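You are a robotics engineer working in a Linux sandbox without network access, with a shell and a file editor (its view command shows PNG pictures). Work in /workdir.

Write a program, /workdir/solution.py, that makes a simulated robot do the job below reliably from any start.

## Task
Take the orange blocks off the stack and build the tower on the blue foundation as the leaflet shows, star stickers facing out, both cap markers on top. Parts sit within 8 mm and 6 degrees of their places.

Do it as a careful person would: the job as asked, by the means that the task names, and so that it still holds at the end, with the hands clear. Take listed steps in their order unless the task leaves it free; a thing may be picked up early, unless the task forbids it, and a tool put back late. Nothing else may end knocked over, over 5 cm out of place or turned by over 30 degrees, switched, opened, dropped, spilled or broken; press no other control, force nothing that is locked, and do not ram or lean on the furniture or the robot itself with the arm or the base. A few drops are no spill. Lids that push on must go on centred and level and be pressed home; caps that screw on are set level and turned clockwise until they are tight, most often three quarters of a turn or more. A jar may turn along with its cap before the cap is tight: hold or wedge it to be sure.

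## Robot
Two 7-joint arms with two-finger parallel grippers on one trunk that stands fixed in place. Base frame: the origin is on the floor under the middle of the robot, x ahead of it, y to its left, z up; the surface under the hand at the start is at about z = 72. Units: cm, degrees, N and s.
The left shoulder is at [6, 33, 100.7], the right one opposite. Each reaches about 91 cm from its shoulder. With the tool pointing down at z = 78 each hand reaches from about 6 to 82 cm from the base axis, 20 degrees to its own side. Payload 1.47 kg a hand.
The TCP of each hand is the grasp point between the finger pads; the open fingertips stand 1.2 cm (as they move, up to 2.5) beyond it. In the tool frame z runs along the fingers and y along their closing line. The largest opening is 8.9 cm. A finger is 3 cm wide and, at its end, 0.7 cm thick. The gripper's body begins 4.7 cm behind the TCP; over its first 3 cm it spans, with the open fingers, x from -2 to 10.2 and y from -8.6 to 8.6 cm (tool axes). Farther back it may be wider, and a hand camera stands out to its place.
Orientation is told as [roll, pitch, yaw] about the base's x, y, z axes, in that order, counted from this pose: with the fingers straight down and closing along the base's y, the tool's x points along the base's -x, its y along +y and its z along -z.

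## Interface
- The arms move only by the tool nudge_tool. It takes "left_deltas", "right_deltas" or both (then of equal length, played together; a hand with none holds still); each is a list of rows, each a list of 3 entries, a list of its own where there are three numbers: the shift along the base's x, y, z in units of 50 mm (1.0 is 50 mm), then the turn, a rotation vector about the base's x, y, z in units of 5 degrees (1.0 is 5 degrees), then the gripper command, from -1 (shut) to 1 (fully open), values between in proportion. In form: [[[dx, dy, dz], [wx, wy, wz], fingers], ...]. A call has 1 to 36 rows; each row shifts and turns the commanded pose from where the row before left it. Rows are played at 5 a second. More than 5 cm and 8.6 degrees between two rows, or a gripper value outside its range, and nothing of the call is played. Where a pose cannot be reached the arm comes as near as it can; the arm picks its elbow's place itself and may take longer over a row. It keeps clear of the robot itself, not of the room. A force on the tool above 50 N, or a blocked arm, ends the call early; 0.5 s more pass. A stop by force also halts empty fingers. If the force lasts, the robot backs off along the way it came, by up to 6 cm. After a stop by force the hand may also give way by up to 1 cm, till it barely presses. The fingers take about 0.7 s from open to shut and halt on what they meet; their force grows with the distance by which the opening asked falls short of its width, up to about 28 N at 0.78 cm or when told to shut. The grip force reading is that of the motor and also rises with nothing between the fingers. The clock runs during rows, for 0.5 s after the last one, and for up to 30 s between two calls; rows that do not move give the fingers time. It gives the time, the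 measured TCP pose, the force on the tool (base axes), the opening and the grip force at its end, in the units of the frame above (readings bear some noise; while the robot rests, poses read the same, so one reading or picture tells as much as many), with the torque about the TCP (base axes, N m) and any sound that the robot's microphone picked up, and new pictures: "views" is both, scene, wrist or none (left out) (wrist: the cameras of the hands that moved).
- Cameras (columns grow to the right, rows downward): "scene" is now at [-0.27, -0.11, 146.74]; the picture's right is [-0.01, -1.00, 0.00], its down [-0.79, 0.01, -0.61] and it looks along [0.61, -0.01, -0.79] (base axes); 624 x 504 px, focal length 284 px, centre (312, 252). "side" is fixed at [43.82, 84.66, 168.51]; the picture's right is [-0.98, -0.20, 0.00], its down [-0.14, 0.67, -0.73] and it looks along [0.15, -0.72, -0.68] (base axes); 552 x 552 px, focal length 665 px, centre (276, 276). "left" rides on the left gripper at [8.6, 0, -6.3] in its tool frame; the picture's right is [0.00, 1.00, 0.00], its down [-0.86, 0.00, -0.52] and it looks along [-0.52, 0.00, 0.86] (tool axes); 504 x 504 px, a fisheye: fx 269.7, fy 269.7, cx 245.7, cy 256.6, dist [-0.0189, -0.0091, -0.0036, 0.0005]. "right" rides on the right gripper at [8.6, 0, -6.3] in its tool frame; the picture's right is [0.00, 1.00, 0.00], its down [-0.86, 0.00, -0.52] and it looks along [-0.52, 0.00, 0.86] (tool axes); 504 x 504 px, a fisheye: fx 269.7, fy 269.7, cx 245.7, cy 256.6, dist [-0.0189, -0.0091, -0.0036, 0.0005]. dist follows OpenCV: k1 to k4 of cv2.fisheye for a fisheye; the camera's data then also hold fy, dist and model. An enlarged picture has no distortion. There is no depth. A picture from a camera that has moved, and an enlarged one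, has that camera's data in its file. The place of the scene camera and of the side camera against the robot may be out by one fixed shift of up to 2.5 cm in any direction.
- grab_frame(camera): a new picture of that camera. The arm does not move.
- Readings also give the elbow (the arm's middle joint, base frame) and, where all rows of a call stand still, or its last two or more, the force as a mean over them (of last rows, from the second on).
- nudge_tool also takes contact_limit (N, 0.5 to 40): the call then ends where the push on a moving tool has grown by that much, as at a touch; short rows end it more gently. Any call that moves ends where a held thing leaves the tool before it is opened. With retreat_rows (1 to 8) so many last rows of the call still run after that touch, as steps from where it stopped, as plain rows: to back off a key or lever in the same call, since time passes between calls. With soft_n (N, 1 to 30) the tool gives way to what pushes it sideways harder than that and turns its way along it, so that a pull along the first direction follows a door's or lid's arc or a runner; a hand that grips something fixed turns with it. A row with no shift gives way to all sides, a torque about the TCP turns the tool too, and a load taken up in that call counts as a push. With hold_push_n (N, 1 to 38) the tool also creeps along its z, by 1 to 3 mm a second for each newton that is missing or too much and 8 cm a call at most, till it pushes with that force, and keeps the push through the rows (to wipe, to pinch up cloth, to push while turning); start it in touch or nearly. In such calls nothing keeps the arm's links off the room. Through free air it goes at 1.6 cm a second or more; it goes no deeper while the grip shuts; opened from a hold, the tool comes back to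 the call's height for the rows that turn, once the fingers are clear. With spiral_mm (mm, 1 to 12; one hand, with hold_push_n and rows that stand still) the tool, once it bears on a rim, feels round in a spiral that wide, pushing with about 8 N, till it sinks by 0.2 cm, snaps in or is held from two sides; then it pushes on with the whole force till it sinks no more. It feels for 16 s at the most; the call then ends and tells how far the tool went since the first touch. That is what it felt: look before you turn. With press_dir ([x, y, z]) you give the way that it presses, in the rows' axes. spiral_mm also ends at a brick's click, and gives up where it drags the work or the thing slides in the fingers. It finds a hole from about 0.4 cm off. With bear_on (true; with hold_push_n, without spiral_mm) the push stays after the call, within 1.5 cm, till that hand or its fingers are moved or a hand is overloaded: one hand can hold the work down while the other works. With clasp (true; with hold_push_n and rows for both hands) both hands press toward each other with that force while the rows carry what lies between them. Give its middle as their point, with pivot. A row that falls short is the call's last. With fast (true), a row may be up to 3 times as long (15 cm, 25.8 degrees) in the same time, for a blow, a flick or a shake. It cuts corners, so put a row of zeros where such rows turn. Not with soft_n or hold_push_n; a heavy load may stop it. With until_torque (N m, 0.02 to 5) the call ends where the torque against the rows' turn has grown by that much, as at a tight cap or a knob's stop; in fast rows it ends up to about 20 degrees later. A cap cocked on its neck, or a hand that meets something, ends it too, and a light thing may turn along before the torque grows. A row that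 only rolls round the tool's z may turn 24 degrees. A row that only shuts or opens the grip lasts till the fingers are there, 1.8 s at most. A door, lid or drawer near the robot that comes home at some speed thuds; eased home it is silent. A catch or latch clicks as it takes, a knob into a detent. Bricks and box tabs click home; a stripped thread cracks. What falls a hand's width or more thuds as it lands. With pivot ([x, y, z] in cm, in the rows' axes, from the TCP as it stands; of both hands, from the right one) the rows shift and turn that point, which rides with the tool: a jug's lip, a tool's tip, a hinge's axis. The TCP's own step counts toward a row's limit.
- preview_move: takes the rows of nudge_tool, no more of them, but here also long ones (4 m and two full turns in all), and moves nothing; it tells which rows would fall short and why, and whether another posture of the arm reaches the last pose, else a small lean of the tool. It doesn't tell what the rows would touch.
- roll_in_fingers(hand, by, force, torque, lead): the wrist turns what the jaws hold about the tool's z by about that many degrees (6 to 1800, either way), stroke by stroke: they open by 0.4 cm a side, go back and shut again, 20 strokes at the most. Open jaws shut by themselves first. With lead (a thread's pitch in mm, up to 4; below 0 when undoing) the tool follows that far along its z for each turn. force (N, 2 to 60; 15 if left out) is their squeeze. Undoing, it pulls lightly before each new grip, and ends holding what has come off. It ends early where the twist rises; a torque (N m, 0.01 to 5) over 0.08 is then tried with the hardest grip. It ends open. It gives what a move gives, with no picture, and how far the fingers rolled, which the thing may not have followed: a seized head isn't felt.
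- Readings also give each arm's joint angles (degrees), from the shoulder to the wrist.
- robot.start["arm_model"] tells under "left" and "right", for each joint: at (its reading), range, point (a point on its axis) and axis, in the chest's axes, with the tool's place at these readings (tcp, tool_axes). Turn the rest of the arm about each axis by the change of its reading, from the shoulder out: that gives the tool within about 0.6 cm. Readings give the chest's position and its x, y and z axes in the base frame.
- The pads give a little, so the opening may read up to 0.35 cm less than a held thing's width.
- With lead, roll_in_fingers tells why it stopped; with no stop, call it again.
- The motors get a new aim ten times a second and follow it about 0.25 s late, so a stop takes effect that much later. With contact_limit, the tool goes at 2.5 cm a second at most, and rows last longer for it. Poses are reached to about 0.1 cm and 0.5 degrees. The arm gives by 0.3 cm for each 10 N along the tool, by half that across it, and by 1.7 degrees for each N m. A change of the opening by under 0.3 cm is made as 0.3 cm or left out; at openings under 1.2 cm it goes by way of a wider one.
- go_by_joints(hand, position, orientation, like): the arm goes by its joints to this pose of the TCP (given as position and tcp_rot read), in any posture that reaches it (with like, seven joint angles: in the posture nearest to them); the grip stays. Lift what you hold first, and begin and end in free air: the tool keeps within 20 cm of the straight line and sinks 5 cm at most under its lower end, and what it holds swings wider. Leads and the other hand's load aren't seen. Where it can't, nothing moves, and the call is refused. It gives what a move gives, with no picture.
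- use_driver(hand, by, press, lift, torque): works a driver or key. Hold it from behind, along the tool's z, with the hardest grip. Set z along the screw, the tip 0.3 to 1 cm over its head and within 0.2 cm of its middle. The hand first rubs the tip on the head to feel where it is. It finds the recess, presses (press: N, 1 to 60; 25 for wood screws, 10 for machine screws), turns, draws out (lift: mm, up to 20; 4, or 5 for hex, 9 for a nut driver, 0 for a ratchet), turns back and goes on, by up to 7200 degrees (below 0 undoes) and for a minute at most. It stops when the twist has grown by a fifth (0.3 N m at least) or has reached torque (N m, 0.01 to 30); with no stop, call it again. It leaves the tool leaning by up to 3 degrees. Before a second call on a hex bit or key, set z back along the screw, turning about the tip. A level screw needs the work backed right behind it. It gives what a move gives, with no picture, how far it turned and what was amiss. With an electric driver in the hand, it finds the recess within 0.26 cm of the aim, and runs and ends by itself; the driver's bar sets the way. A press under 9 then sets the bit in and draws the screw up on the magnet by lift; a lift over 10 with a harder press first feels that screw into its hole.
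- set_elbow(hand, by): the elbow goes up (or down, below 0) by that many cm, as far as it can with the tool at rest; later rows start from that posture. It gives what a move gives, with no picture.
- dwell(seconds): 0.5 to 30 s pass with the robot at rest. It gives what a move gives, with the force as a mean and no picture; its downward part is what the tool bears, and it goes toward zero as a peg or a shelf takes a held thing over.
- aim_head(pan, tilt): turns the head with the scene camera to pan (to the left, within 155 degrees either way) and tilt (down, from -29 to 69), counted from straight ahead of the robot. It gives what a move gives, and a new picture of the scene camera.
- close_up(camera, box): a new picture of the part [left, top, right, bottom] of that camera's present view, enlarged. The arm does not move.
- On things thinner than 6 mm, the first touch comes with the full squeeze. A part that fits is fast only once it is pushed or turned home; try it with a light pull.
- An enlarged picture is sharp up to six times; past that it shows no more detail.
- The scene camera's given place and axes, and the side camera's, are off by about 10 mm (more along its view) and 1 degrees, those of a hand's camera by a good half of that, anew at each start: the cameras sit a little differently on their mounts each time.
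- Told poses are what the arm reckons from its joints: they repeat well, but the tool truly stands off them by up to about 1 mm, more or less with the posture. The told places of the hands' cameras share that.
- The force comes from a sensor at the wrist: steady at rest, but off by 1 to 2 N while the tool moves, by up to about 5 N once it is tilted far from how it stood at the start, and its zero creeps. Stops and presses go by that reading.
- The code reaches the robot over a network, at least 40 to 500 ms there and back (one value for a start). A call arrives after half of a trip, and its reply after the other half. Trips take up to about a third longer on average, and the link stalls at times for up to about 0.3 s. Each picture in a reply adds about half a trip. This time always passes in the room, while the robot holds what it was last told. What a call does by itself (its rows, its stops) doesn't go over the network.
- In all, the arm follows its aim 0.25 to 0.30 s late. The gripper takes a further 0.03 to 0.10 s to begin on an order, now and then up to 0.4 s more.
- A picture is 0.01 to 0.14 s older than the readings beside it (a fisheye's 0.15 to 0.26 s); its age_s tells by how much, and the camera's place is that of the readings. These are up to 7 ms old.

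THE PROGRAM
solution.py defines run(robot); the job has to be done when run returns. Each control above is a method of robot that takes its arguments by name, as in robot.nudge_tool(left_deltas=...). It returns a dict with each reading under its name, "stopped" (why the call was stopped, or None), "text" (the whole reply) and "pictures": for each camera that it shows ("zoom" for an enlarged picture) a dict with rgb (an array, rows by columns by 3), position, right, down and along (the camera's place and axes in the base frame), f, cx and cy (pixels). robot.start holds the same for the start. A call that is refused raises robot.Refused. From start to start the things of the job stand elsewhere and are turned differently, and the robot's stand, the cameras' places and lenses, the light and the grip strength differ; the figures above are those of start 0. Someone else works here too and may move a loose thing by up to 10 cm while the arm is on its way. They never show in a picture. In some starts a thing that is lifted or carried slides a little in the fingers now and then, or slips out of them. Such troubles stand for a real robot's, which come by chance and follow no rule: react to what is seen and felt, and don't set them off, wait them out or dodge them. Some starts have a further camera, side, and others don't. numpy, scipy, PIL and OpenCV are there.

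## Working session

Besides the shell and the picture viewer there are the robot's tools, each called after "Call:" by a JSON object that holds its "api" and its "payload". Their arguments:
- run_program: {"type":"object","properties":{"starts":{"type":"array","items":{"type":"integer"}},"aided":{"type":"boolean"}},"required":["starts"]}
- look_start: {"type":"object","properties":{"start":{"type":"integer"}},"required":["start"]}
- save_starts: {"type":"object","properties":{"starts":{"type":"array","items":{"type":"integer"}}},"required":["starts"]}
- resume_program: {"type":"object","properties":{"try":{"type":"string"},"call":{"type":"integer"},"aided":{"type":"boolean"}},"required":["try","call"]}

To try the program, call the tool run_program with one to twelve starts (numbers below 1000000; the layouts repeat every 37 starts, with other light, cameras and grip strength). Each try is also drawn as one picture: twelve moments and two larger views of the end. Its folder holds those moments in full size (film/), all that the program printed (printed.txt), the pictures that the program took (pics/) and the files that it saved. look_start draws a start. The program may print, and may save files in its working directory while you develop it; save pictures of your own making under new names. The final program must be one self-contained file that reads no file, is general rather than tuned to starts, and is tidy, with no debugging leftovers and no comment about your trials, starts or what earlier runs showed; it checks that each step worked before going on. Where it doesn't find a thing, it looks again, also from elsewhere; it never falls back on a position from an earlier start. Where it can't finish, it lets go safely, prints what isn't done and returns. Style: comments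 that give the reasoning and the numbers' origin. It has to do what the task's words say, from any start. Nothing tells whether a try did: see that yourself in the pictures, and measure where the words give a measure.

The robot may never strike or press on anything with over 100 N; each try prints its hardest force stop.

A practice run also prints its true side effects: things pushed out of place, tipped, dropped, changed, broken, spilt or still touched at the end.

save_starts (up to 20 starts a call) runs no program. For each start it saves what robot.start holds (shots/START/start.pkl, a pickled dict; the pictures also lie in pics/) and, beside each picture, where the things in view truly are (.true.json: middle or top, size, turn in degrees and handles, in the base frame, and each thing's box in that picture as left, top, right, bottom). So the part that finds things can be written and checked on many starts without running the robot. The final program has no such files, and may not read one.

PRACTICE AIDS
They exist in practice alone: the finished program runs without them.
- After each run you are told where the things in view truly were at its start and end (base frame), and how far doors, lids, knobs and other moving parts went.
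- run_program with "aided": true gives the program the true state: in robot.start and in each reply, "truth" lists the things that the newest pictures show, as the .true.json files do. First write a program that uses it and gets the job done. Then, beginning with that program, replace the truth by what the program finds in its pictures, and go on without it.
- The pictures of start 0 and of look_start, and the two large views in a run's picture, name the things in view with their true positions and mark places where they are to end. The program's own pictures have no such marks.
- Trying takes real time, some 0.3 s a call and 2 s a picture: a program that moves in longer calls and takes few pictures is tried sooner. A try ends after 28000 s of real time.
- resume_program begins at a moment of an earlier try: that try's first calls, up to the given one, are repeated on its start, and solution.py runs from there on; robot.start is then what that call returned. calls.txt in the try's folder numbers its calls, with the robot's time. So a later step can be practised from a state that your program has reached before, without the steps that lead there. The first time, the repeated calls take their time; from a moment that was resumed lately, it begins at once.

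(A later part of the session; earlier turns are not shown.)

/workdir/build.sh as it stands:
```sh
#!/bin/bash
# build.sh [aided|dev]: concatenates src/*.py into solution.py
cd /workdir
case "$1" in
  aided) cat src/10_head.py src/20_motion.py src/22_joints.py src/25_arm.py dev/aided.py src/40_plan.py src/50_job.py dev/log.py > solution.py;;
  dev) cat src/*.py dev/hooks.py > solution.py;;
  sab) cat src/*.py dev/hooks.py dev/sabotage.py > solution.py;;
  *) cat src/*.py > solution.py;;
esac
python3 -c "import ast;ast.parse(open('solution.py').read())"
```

```bash
cd /workdir && ./build.sh && wc -l solution.py && export OMP_NUM_THREADS=1 && timeout 500 python3 mock0.py 2 2>&1 | tail -20
```

```text
2023 solution.py
2 ['The tower stands as the leaflet shows.'] t 570 calls 217 looks 132
```

```bash
cd /workdir && sed -n 1,520p solution.py
```

```text
"""Builds the leaflet's block tower on the blue foundation.

The blocks are wider than the jaws open, so each is carried by one stud, and each cap by one wall.
Everything is found with the two hand cameras, by fitting the known shapes to the pictures.
Each carry is planned from what was last seen; the part and its place are measured again from near by, it is lowered
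by touch, and checked. After each of the leaflet's steps, and after any mishap, the whole table is looked over anew.
Units are cm and degrees; a pose is a 4 x 4 matrix in the base frame.
"""
import collections
import contextlib
import itertools

import cv2
import numpy as np
from scipy import ndimage
from scipy.spatial.transform import Rotation

# Sizes of the kit, as measured on it. A part's frame lies in the middle of its underside, x along its length.
PITCH = 10.3                     # from stud to stud
STUD_HEIGHT = 2.5
STUD_WIDTH = 5.3                 # near its foot, where the pads take it
SOCKET = 6.0                     # the square holes in an underside
CAP_WALL = 0.8
BODY = {'block': (20.3, 10.1, 10.2), 'cap': (8.6, 8.6, 9.4),
        'foundation': (43.7, 23.0, 3.0), 'stack': (43.7, 33.4, 3.0)}
STUD_GRID = {'block': (2, 1), 'cap': (0, 0), 'foundation': (4, 2), 'stack': (4, 3)}
LEAFLET = (19.3, 42.0, 26.5)     # an easel: depth, width, height; its print faces its -x ...
LEAFLET_LEAN = 30.0              # ... and leans back by this much
PLATE, LAYER = BODY['foundation'][2], BODY['block'][2]
TABLE = 72.0                     # its height, as the task gives it

HANDS = ('left', 'right')
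DOWN = np.diag([-1.0, 1.0, -1.0])    # the tool's axes at roll = pitch = yaw = 0


def other_hand(hand):
    return HANDS[hand == HANDS[0]]


class Trouble(Exception):
    """A step did not go as planned; the hand is free again and the step may be tried anew."""


class GiveUp(Exception):
    """The job cannot be finished."""


# ---------------------------------------------------------------- poses

def pose(rotation=np.eye(3), position=(0, 0, 0)):
    T = np.eye(4)
    T[:3, :3], T[:3, 3] = rotation, position
    return T


def turn(vector):
    """The rotation matrix of a rotation vector in degrees."""
    return Rotation.from_rotvec(np.asarray(vector, float), degrees=True).as_matrix()


def turn_vector(matrix):
    return Rotation.from_matrix(matrix).as_rotvec(degrees=True)


def upright(x, y, z, yaw=0.0):
    return pose(turn([0, 0, yaw]), (x, y, z))


def yaw_of(T):
    return np.degrees(np.arctan2(T[1, 0], T[0, 0]))


def tilt_of(T):
    return np.degrees(np.arccos(np.clip(T[2, 2], -1, 1)))


def inverse(T):
    return np.linalg.inv(T)


def apply(T, points):
    """Points (n x 3) through one pose or a stack of poses."""
    return np.asarray(points) @ np.swapaxes(T[..., :3, :3], -1, -2) + T[..., None, :3, 3]


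def shifted(T, offset):
    out = np.array(T, float)
    out[..., :3, 3] += offset
    return out


def raised(T, height):
    return shifted(T, (0, 0, height))


def difference(A, B):
    """The distance and the angle between two poses."""
    return np.linalg.norm(A[:3, 3] - B[:3, 3]), np.linalg.norm(turn_vector(A[:3, :3] @ B[:3, :3].T))


def near(A, B, distance, angle):
    return bool(np.all(np.less(difference(A, B), (distance, angle))))


def between(A, B, share):
    spin = turn_vector(B[:3, :3] @ A[:3, :3].T)
    return pose(turn(share * spin) @ A[:3, :3], A[:3, 3] + share * (B[:3, 3] - A[:3, 3]))


def grid(*axes):
    return np.array(list(itertools.product(*axes)), float).reshape(-1, len(axes))


def wrap(angle, period=360.0):
    return (angle + period / 2) % period - period / 2


# ---------------------------------------------------------------- the things on the table

class Part:
    """A block, cap, plate or the leaflet. A starred block has its sticker on its -y side."""

    def __init__(self, kind, T, starred=False, plate=None):
        self.kind, self.T, self.starred = kind, T, starred
        self.plate = plate           # the plate that it stands on and would move with
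        self.handled = False         # whether it has left the place where it stood at first

    def studs(self):
        """The middles of the studs' feet, in the part's frame."""
        nx, ny = STUD_GRID[self.kind]
        return grid((np.arange(nx) - (nx - 1) / 2) * PITCH, (np.arange(ny) - (ny - 1) / 2) * PITCH,
                    [BODY[self.kind][2]])

    def sockets(self):
        return self.studs() * (1, 1, 0) if self.kind == 'block' else np.zeros((1, 3))

    def astray(self):
        """Whether it neither sits on studs nor stands upright on the table."""
        return self.plate is None and (tilt_of(self.T) > 0.1 or self.T[2, 3] > TABLE + 0.1)

    def boxes(self):
        """The solid as boxes in the part's frame: middles and half sizes, the body first."""
        if self.kind == 'leaflet':
            depth, width, height = LEAFLET
            tops = height * np.arange(1, 7) / 6      # the easel as a staircase that encloses it
            back = (tops - tops[0]) * np.tan(np.radians(LEAFLET_LEAN))
            half = np.c_[(depth - back) / 2, np.full(6, width / 2), tops / 2]
            return np.c_[back / 2, np.zeros(6), tops / 2], half
        size = np.array(BODY[self.kind])
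        studs = self.studs() + (0, 0, STUD_HEIGHT / 2)
        stud = np.array([STUD_WIDTH, STUD_WIDTH, STUD_HEIGHT]) / 2
        return np.vstack([size * (0, 0, 0.5), studs]), np.vstack([size / 2] + [stud] * len(studs))

    def middle(self):
        return apply(self.T, [(0, 0, BODY[self.kind][2] / 2)])[0]

    def skin(self):
        """Points on the body's faces, closer together than a stud is wide, and near the corners of the studs' tops."""
        size = np.array(BODY[self.kind])
        points = grid(*(np.linspace(-0.5, 0.5, int(length / 4.5) + 2) for length in size))
        return np.vstack([(points[abs(points).max(1) == 0.5] + (0, 0, 0.5)) * size,
                          *(self.studs() + corner for corner in grid([-2, 2], [-2, 2], [STUD_HEIGHT]))])

    def pierced_by(self, other):
        """How deep another part reaches into this one's body, other than into a socket or a cap's mouth."""
        points = apply(inverse(self.T) @ other.T, other.skin())
        middle, half = (box[0] for box in self.boxes())
        hollow = (abs(points[:, None, :2] - self.sockets()[:, :2]).max(2) < SOCKET / 2).any(1)
        hollow &= (points[:, 2] < 2 * STUD_HEIGHT) | (self.kind == 'cap')
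        return (half - abs(points - middle)).min(1)[~hollow].max(initial=0)


class Obstacles:
    """Parts as upright prisms that reach down to the table: nothing is ever passed from below."""

    def __init__(self, parts, table, walls):
        self.table, self.walls = table, walls        # the walls' x ahead and y to the right
        rows = []
        for part in parts:
            middles, halves = part.boxes()
            R = part.T[:3, :3]
            level = R[:, np.argmin(abs(R[2, :2]))]            # an axis of the part that lies level
            along = level[:2] / np.linalg.norm(level[:2])
            axes = np.array([[*along, 0], [-along[1], along[0], 0], [0, 0, 1]])
            middles, halves = apply(part.T, middles), halves @ abs(axes @ R).T
            rows += [(*m[:2], *along, *h[:2], m[2] + h[2]) for m, h in zip(middles, halves)]
        self.prisms = np.array(rows, np.float32).reshape(-1, 7)
        self.top = self.prisms[:, 6].max(initial=table)

    def lift_needed(self, points, radii):
        """How far each set of balls (... x n x 3) must rise to be clear; below 0 where it is clear."""
        points, radii = points.astype(np.float32), np.asarray(radii, np.float32)
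        need = self.table + radii - points[..., 2]
        for x, y, cos, sin, half_x, half_y, top in self.prisms:
            dx, dy = points[..., 0] - x, points[..., 1] - y
            out_x = np.maximum(abs(dx * cos + dy * sin) - half_x, 0)
            out_y = np.maximum(abs(dy * cos - dx * sin) - half_y, 0)
            inside = radii ** 2 - out_x ** 2 - out_y ** 2
            need = np.maximum(need, np.where(inside >= 0, top + np.sqrt(abs(inside)) - points[..., 2], -99))
        walled = (points[..., 0] + radii > self.walls[0]) | (points[..., 1] - radii < self.walls[1])
        return np.where(walled, 99, need).max(-1)

    def leave_room(self, part, T):
        """Whether an upright part could stand at a pose with nothing but studs in its way."""
        underside = part.skin()[part.skin()[:, 2] == 0]
        return self.lift_needed(apply(T, underside - 0.8 * np.sign(underside) + (0, 0, STUD_HEIGHT + 0.5)), 0.05) < 0


class World:
    """What is known of the things on the table."""

    def __init__(self):
        self.parts = []
        self.foundation = self.stack = None
        self.walls = (88, -68)       # x ahead and y to the right: at the least, the robot's own elbow room
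        self.surveyed = {}           # each plate's pose, as first measured since it last moved

    def obstacles(self, skip=None):
        if not self.parts:           # nothing is known yet, but nothing of the kit is higher than the leaflet
            return Obstacles([], TABLE + LEAFLET[2] + 1, (88, -90))
        return Obstacles([part for part in self.parts if part is not skip], TABLE, self.walls)

    def note_walls(self):
        """The walls lie beyond everything that has been seen on the table."""
        corners = np.vstack([apply(part.T, middle + half * grid(*[(-1, 1)] * 3))
                             for part in self.parts for middle, half in zip(*part.boxes())])
        self.walls = (max(corners[:, 0].max() + 2.5, self.walls[0]), min(corners[:, 1].min() - 2.5, self.walls[1]))

    def bases(self):
        """The plates, and the blocks and caps that sit on no plate."""
        return [part for part in self.parts if part.plate is None and part.kind != 'leaflet']

    def group(self, base):
        """A thing, and all that stands on it."""
        return [base] + [part for part in self.parts if part.plate is base]

    def move(self, base, T):
        change = T @ inverse(base.T)
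        for part in self.group(base):
            part.T = change @ part.T

    def unmoved(self, plate):
        """Whether a plate is where it was, to within thrice what two measurements of it may differ."""
        return plate in self.surveyed and near(plate.T, self.surveyed[plate], 0.9, 2.5)

    def covered(self, part):
        """Whether something lies on a part that stands upright."""
        return not part.astray() and not self.obstacles(part).leave_room(part, raised(part.T, BODY[part.kind][2]))

    def clash(self, part, sink=0.0):
        """How deep a part lies in the table or in any other part, once it has sunk by so much."""
        probe = Part(part.kind, raised(part.T, -sink))
        others = [other for other in self.parts if other is not part and other.kind != 'leaflet']
        return max([TABLE - apply(probe.T, probe.skin())[:, 2].min()] +
                   [a.pierced_by(b) for other in others for a, b in ((probe, other), (other, probe))])

    def unlikely(self, part):
        """By how many cm a part lies in something or floats over it, beyond what a fit may be off."""
        return max(self.clash(part) - 0.8, 0) + max(1.2 - self.clash(part, 2.0), 0)

    def seats(self, part):
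        """All poses in which free studs would take a part, each as a plate and the pose in its frame."""
        for plate in (self.stack, self.foundation):
            tops = {}                # the highest stud over each stud of the plate
            for other in self.group(plate):
                if other is not part:
                    relative, blocked = inverse(plate.T) @ other.T, other.kind == 'cap'
                    for x, y, z in apply(relative, other.sockets() if blocked else other.studs()):
                        key = (round(2 * x / PITCH), round(2 * y / PITCH))
                        height = np.inf if blocked else PLATE + LAYER * round((z - PLATE) / LAYER)
                        tops[key] = max(tops.get(key, 0), height)
            for a, b in itertools.combinations(tops, 2) if part.kind == 'block' else zip(tops, tops):
                if tops[a] == tops[b] < np.inf and abs(a[0] - b[0]) + abs(a[1] - b[1]) <= 2:
                    for yaw in (0, 90, 180, 270) if a == b else (90, 270) if a[0] == b[0] else (0, 180):
                        yield plate, upright((a[0] + b[0]) * PITCH / 4, (a[1] + b[1]) * PITCH / 4, tops[a], yaw)

    def seat_of(self, part):
        """The plate on whose studs a part sits, if any. One that rides on a stud is 2.5 cm high or 7 degrees off."""
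        for plate in (self.stack, self.foundation):
            gaps = apply(part.T, part.sockets())[:, None, :2] - apply(plate.T, plate.studs())[:, :2]
            if tilt_of(part.T) < 4 and abs(wrap(part.T[2, 3] - TABLE - PLATE, LAYER)) < 1 and \
                    np.linalg.norm(gaps, axis=2).min(1).max() < 1.2:
                return plate
        return None

    def settle(self, part):
        """Levels a part that sits on studs or stands on the table. A fallen cap's x is made to lie level."""
        (x, y, z), part.plate = part.T[:3, 3], self.seat_of(part)
        if part.plate:
            part.T = upright(x, y, z - wrap(z - TABLE - PLATE, LAYER), yaw_of(part.T))
        elif tilt_of(part.T) < 4 and z < TABLE + 1:
            part.T = upright(x, y, TABLE, yaw_of(part.T))
        elif part.kind == 'cap' and abs(part.T[2, 0]) > abs(part.T[2, 1]):
            part.T = part.T @ upright(0, 0, 0, 90)

# ---------------------------------------------------------------- reach and free paths

def fingertip(gap):
    """How far the fingertips stand beyond the TCP: 1.2 cm when open, 2.5 cm when shut, on an arc."""
    return np.interp(gap, [0, 3, 5.3, 7.1, 8.9], [2.5, 2.4, 2.1, 1.75, 1.2])


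def body_points(gap):
    """Points on the hull of the hand in the tool frame, taken from pictures of it; the fingers are left out."""
    return np.vstack([grid([-1, 1], [-gap / 2 - 4.1, gap / 2 + 4.1], [-5.6]),       # knuckles
                      grid([-2.1, 2.1], [-4.8, 0, 4.8], [-4.7]),                    # body
                      grid([-2.9, 2.9], [-4.8, 0, 4.8], [-10]),
                      grid([-3.6, 3.6], [-4.5, 0, 4.5], [-14, -18, -22, -27]),      # flange and last link
                      grid([-5.3], [-2.2, 2.2], [-7.8, -11.4]),                     # the box on its back
                      grid([7.5, 10.2], [-1.4, 1.4], [-6.2, -9.5])])                # camera


def finger_points(gap):
    return grid([-1.5, 1.5], [-gap / 2 - 1.1, 0, gap / 2 + 1.1], [fingertip(gap), -2])


def hand_points(gap):
    return np.vstack([body_points(gap), finger_points(gap)])


def to_coordinates(T):
    """A tool pose as x, y, z, yaw and the two parts of its lean; a carried part stays level as yaw runs."""
    M = T[:3, :3] @ DOWN
    quaternion = Rotation.from_matrix(M).as_quat()
    yaw = wrap(2 * np.degrees(np.arctan2(quaternion[2], quaternion[3])))
    return np.r_[T[:3, 3], yaw, turn_vector(turn([0, 0, -yaw]) @ M)[:2]]


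def to_poses(coordinates):
    c = np.atleast_2d(coordinates)
    zero = np.zeros(len(c))
    T = np.tile(np.eye(4), (len(c), 1, 1))
    T[:, :3, :3] = turn(np.c_[zero, zero, c[:, 3]]) @ turn(np.c_[c[:, 4:], zero]) @ DOWN
    T[:, :3, 3] = c[:, :3]
    return T


# Weights that make cm and degrees comparable: a row may take 5 cm or 8.6 degrees.
EFFORT = np.array([1, 1, 1, 0.5, 0.5, 0.5])


def measured(path):
    """The length of a path of coordinates, and a function that gives its points at any distances along it."""
    run = np.r_[0, np.cumsum(np.linalg.norm(np.diff(path, axis=0) * EFFORT, axis=1) + 1e-6)]
    return run[-1], lambda distance: np.stack([np.interp(distance, run, column) for column in path.T], 1)


def along(path):
    """Poses about 2.5 cm apart along a path of coordinates."""
    length, at = measured(path)
    return to_poses(at(np.linspace(0, length, int(length / 2.5) + 2)))


class Reach:
    """What one arm can reach, from the link lengths in robot.start['arm_model']."""
    SPARE = 0.6          # cm kept from the full stretch
    NEAREST = 22.0       # cm from shoulder to wrist, below which the arm folds onto itself
    TRUNK = 36.0         # nearer than this x, a carried block could swing against the robot's trunk
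    ACROSS = 25.0        # a wrist that goes farther past the robot's middle meets the other arm where it is parked
    ROLL_GAP = 18.0      # the last joint stops 5 degrees short of camera-to-shoulder; the rest is for the elbow's swing

    def __init__(self, start, hand):
        self.joints = Joints(start, hand)
        self.shoulder, elbow, wrist = self.joints.points[[1, 3, 5]]
        tool_z, tcp = self.joints.tool[:3, 2], self.joints.tool[:3, 3]
        self.upper, self.fore = np.linalg.norm(elbow - self.shoulder), np.linalg.norm(wrist - elbow)
        self.behind = (tcp - wrist) @ tool_z                 # the wrist lies this far behind the TCP ...
        self.aside = np.linalg.norm(tcp - wrist - self.behind * tool_z)    # ... and this far off its axis

    def wrist(self, T):
        """The wrist's place nearest the shoulder, and its bearing round the tool's z from the camera."""
        on_axis = T[..., :3, 3] - self.behind * T[..., :3, 2]
        x, y = (np.sum((self.shoulder - on_axis) * T[..., :3, k], -1) for k in (0, 1))
        roll = np.arctan2(y, x)
        side = np.cos(roll)[..., None] * T[..., :3, 0] + np.sin(roll)[..., None] * T[..., :3, 1]
        return on_axis + self.aside * side, np.degrees(roll)

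    def spare(self, T):
        """The stretch left at each pose, in cm; below 0 where it is out of reach."""
        wrist, roll = self.wrist(T)
        distance = np.linalg.norm(wrist - self.shoulder, axis=-1)
        spare = self.upper + self.fore - self.SPARE - distance
        across = -wrist[..., 1] * np.sign(self.shoulder[1])
        return np.where((distance > self.NEAREST) & (abs(roll) > self.ROLL_GAP) & (across < self.ACROSS), spare, -99)

    def balls(self, T, points, margin):
        """Balls round the given tool points and along the forearm, with the elbow up."""
        wrist = self.wrist(T)[0]
        line = wrist - self.shoulder
        distance = np.linalg.norm(line, axis=-1, keepdims=True)
        line = line / distance
        up = np.array([0, 0, 1.0]) - line * line[..., 2:]
        up /= np.linalg.norm(up, axis=-1, keepdims=True)
        along = (self.upper ** 2 - self.fore ** 2 + distance ** 2) / (2 * distance)
        elbow = self.shoulder + along * line + np.sqrt(np.maximum(self.upper ** 2 - along ** 2, 0)) * up
        # The elbow swings as it likes, so only half of its height over the line is counted on.
        elbow = (elbow + self.shoulder + along * line) / 2
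        forearm = np.stack([wrist + share * (elbow - wrist) for share in (0, 0.2, 0.4, 0.6, 0.8)], -2)
        radii = np.r_[np.zeros(len(points)), np.full(5, 6.0)] + margin
        return np.concatenate([apply(T, points), forearm], -2), radii

    def clear(self, T, points, obstacles, margin):
        return obstacles.lift_needed(*self.balls(T, points, margin)) <= 0

    def perch(self, T, obstacles):
        """A pose over T, or nearer the shoulder, that is high enough to be left or reached by the joints.

        Such a move may sink by 5 cm, and the fingertips stand 2.5 cm lower still.
        """
        T = raised(T, max(obstacles.top + 9 - T[2, 3], 0))
        outward = np.r_[T[:2, 3] - self.shoulder[:2], 0]
        radius = np.linalg.norm(outward)
        poses = shifted([T] * 20, np.outer(np.linspace(min(radius, 62), 30, 20) / radius - 1, outward))
        return poses[np.argmax(self.spare(poses) > 2)]

    def routes(self, start, goal, points, obstacles, margin, headroom):
        """Free paths between two poses as rows of coordinates, the plainest first.

        After the straight line come ways that are straight or bent over the ground, and as low as they can be:
        the height follows what has to be passed, plus as much of the headroom as the arm can reach.
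        """
        a, b = to_coordinates(start), to_coordinates(goal)
        short = wrap(b[3] - a[3])
        line = np.array([a, np.r_[b[:3], a[3] + short, b[4:]]])
        if (self.spare(along(line)) >= -0.2).all() and self.clear(along(line), points, obstacles, margin + 1).all():
            yield line
        inward = self.shoulder[:2] - (a[:2] + b[:2]) / 2
        inward /= np.linalg.norm(inward)
        timings = ((0, 1), (0.25, 0.75), (0, 0.5), (0.5, 1))          # when along the way the hand turns
        spins = (short, short - 360 * np.sign(short))                 # the last joint may have to go the long way round
        for bend, spin, (begin, end) in itertools.product((0, 8, 16, 26, -10), spins, timings):
            step = np.r_[b[:2] - a[:2], 0, spin, b[4:] - a[4:]]
            s = np.linspace(0, 1, int((np.linalg.norm(step * EFFORT) + 2 * abs(bend)) / 1.5) + 3)
            path = a + np.outer(s, step)
            path[:, 3:] = a[3:] + np.outer(np.clip((s - begin) / (end - begin), 0, 1), step[3:])
            path[:, :2] += np.outer(np.sin(np.pi * s) * bend, inward)
            path[:, 0] = np.maximum(path[:, 0], min(a[0], b[0], self.TRUNK))
            path[:, 2] = min(a[2], b[2])
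            path = self._with_heights(path, a[2], b[2], points, obstacles, margin, headroom)
            if path is not None:
                yield path

    def route(self, angles, start, goal, points, obstacles, margin, headroom):
        """The first free path that the arm can follow with ease from this posture, else the best one, or None."""
        best, most = None, -0.1
        for path in itertools.islice(self.routes(start, goal, points, obstacles, margin, headroom), 12):
            room = self.joints.room(angles[None], along(path), obstacles)[0]
            if room > most:
                best, most = path, room
            if most > 0.5:
                break
        return best

    def _with_heights(self, path, first, last, points, obstacles, margin, headroom):
        """A way over the ground, given the heights that keep it clear and in reach; None if there are none."""
        T = to_poses(path)
        if (abs(self.wrist(T)[1]) < self.ROLL_GAP).any():
            return None
        need = path[:, 2] + obstacles.lift_needed(*self.balls(T, points, margin))
        need = ndimage.maximum_filter1d(need, 3)          # covers what lies between two samples
        need[[0, -1]] = np.maximum(need[[0, -1]], (first - headroom, last - headroom))
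        # Rise once and sink once, with no dips between.
        hull = np.minimum(np.maximum.accumulate(need), np.maximum.accumulate(need[::-1])[::-1])
        for extra in np.linspace(headroom, 0, 4):
            height = hull + extra
            if extra == headroom:                         # with reach to spare, ramps replace the steps
                distance = abs(np.subtract.outer(*[np.arange(len(path))] * 2))
                height = np.maximum(height, (height - 3.0 * distance).max(1))
            height = np.maximum(height, min(first, last))
            out = np.vstack([path[:1], path, path[-1:]])
            out[:, 2] = np.r_[first, max(height[0], first), height[1:-1], max(height[-1], last), last]
            T = to_poses(out[1:-1])
            if (self.spare(T) >= -0.2).all() and self.clear(T, points, obstacles, margin - 0.3).all():
                return out
        return None


def timed(path, speed):
    """The path cut into calls of at most 34 rows, which speed up and slow down gently and ease round corners."""
    length, at = measured(path)
    gain = 1.0           # cm per row per row: 0.25 m/s^2, far too little to swing a block in the fingers
    for calls in itertools.count(1):
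        pieces = []
        for begin, end in itertools.pairwise(np.linspace(0, length, calls + 1)):
            s = np.linspace(begin, end, int((end - begin) / 0.25) + 3)
            kink = np.linalg.norm((at(s - 1.5) + at(s + 1.5) - 2 * at(s)) * EFFORT, axis=1)
            limit = np.minimum(speed, 2.0 / (kink + 1e-6))
            limit[[0, -1]] = min(speed, 0.3)
            v = np.sqrt((limit ** 2 + 2 * gain * abs(s[:, None] - s)).min(1))
            clock = np.r_[0, np.cumsum(2 * np.diff(s) / (v[1:] + v[:-1]))]
            pieces.append(at(np.interp(np.linspace(0, clock[-1], int(clock[-1]) + 2), clock, s)))
        if max(map(len, pieces)) <= 35:
            return [to_poses(piece) for piece in pieces]



class Joints:
    """An arm's joints, from robot.start['arm_model'], to foresee what posture a path will leave it in.

    The arm follows rows with the least joint motion, so its posture depends on the whole way it has come.
    """

    def __init__(self, start, hand):
        model = start['arm_model'][hand]
        chest = pose(np.array(start['chest axes']).T, start['chest position'])
        self.rest, self.range = np.array(model['at']), np.array(model['range'])
        self.points = apply(chest, model['point'])
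        self.axes = np.array(model['axis']) @ chest[:3, :3].T
        self.axes /= np.linalg.norm(self.axes, axis=1, keepdims=True)
        self.tool = chest @ pose(Rotation.from_matrix(np.array(model['tool_axes']).T).as_matrix(), model['tcp'])
        self.twists = np.zeros((7, 4, 4))
        self.twists[:, :3, :3] = np.cross(np.eye(3), self.axes[:, None])
        self.twists[:, :3, 3] = np.cross(self.points, self.axes)

    def forward(self, angles):
        """The tool's pose, and each joint's point and axis, for one set of angles or a stack of them."""
        change = np.radians(angles - self.rest)[..., None, None]
        links = np.eye(4) + np.sin(change) * self.twists + (1 - np.cos(change)) * (self.twists @ self.twists)
        for k in range(1, 7):
            links[..., k, :, :] = links[..., k - 1, :, :] @ links[..., k, :, :]
```

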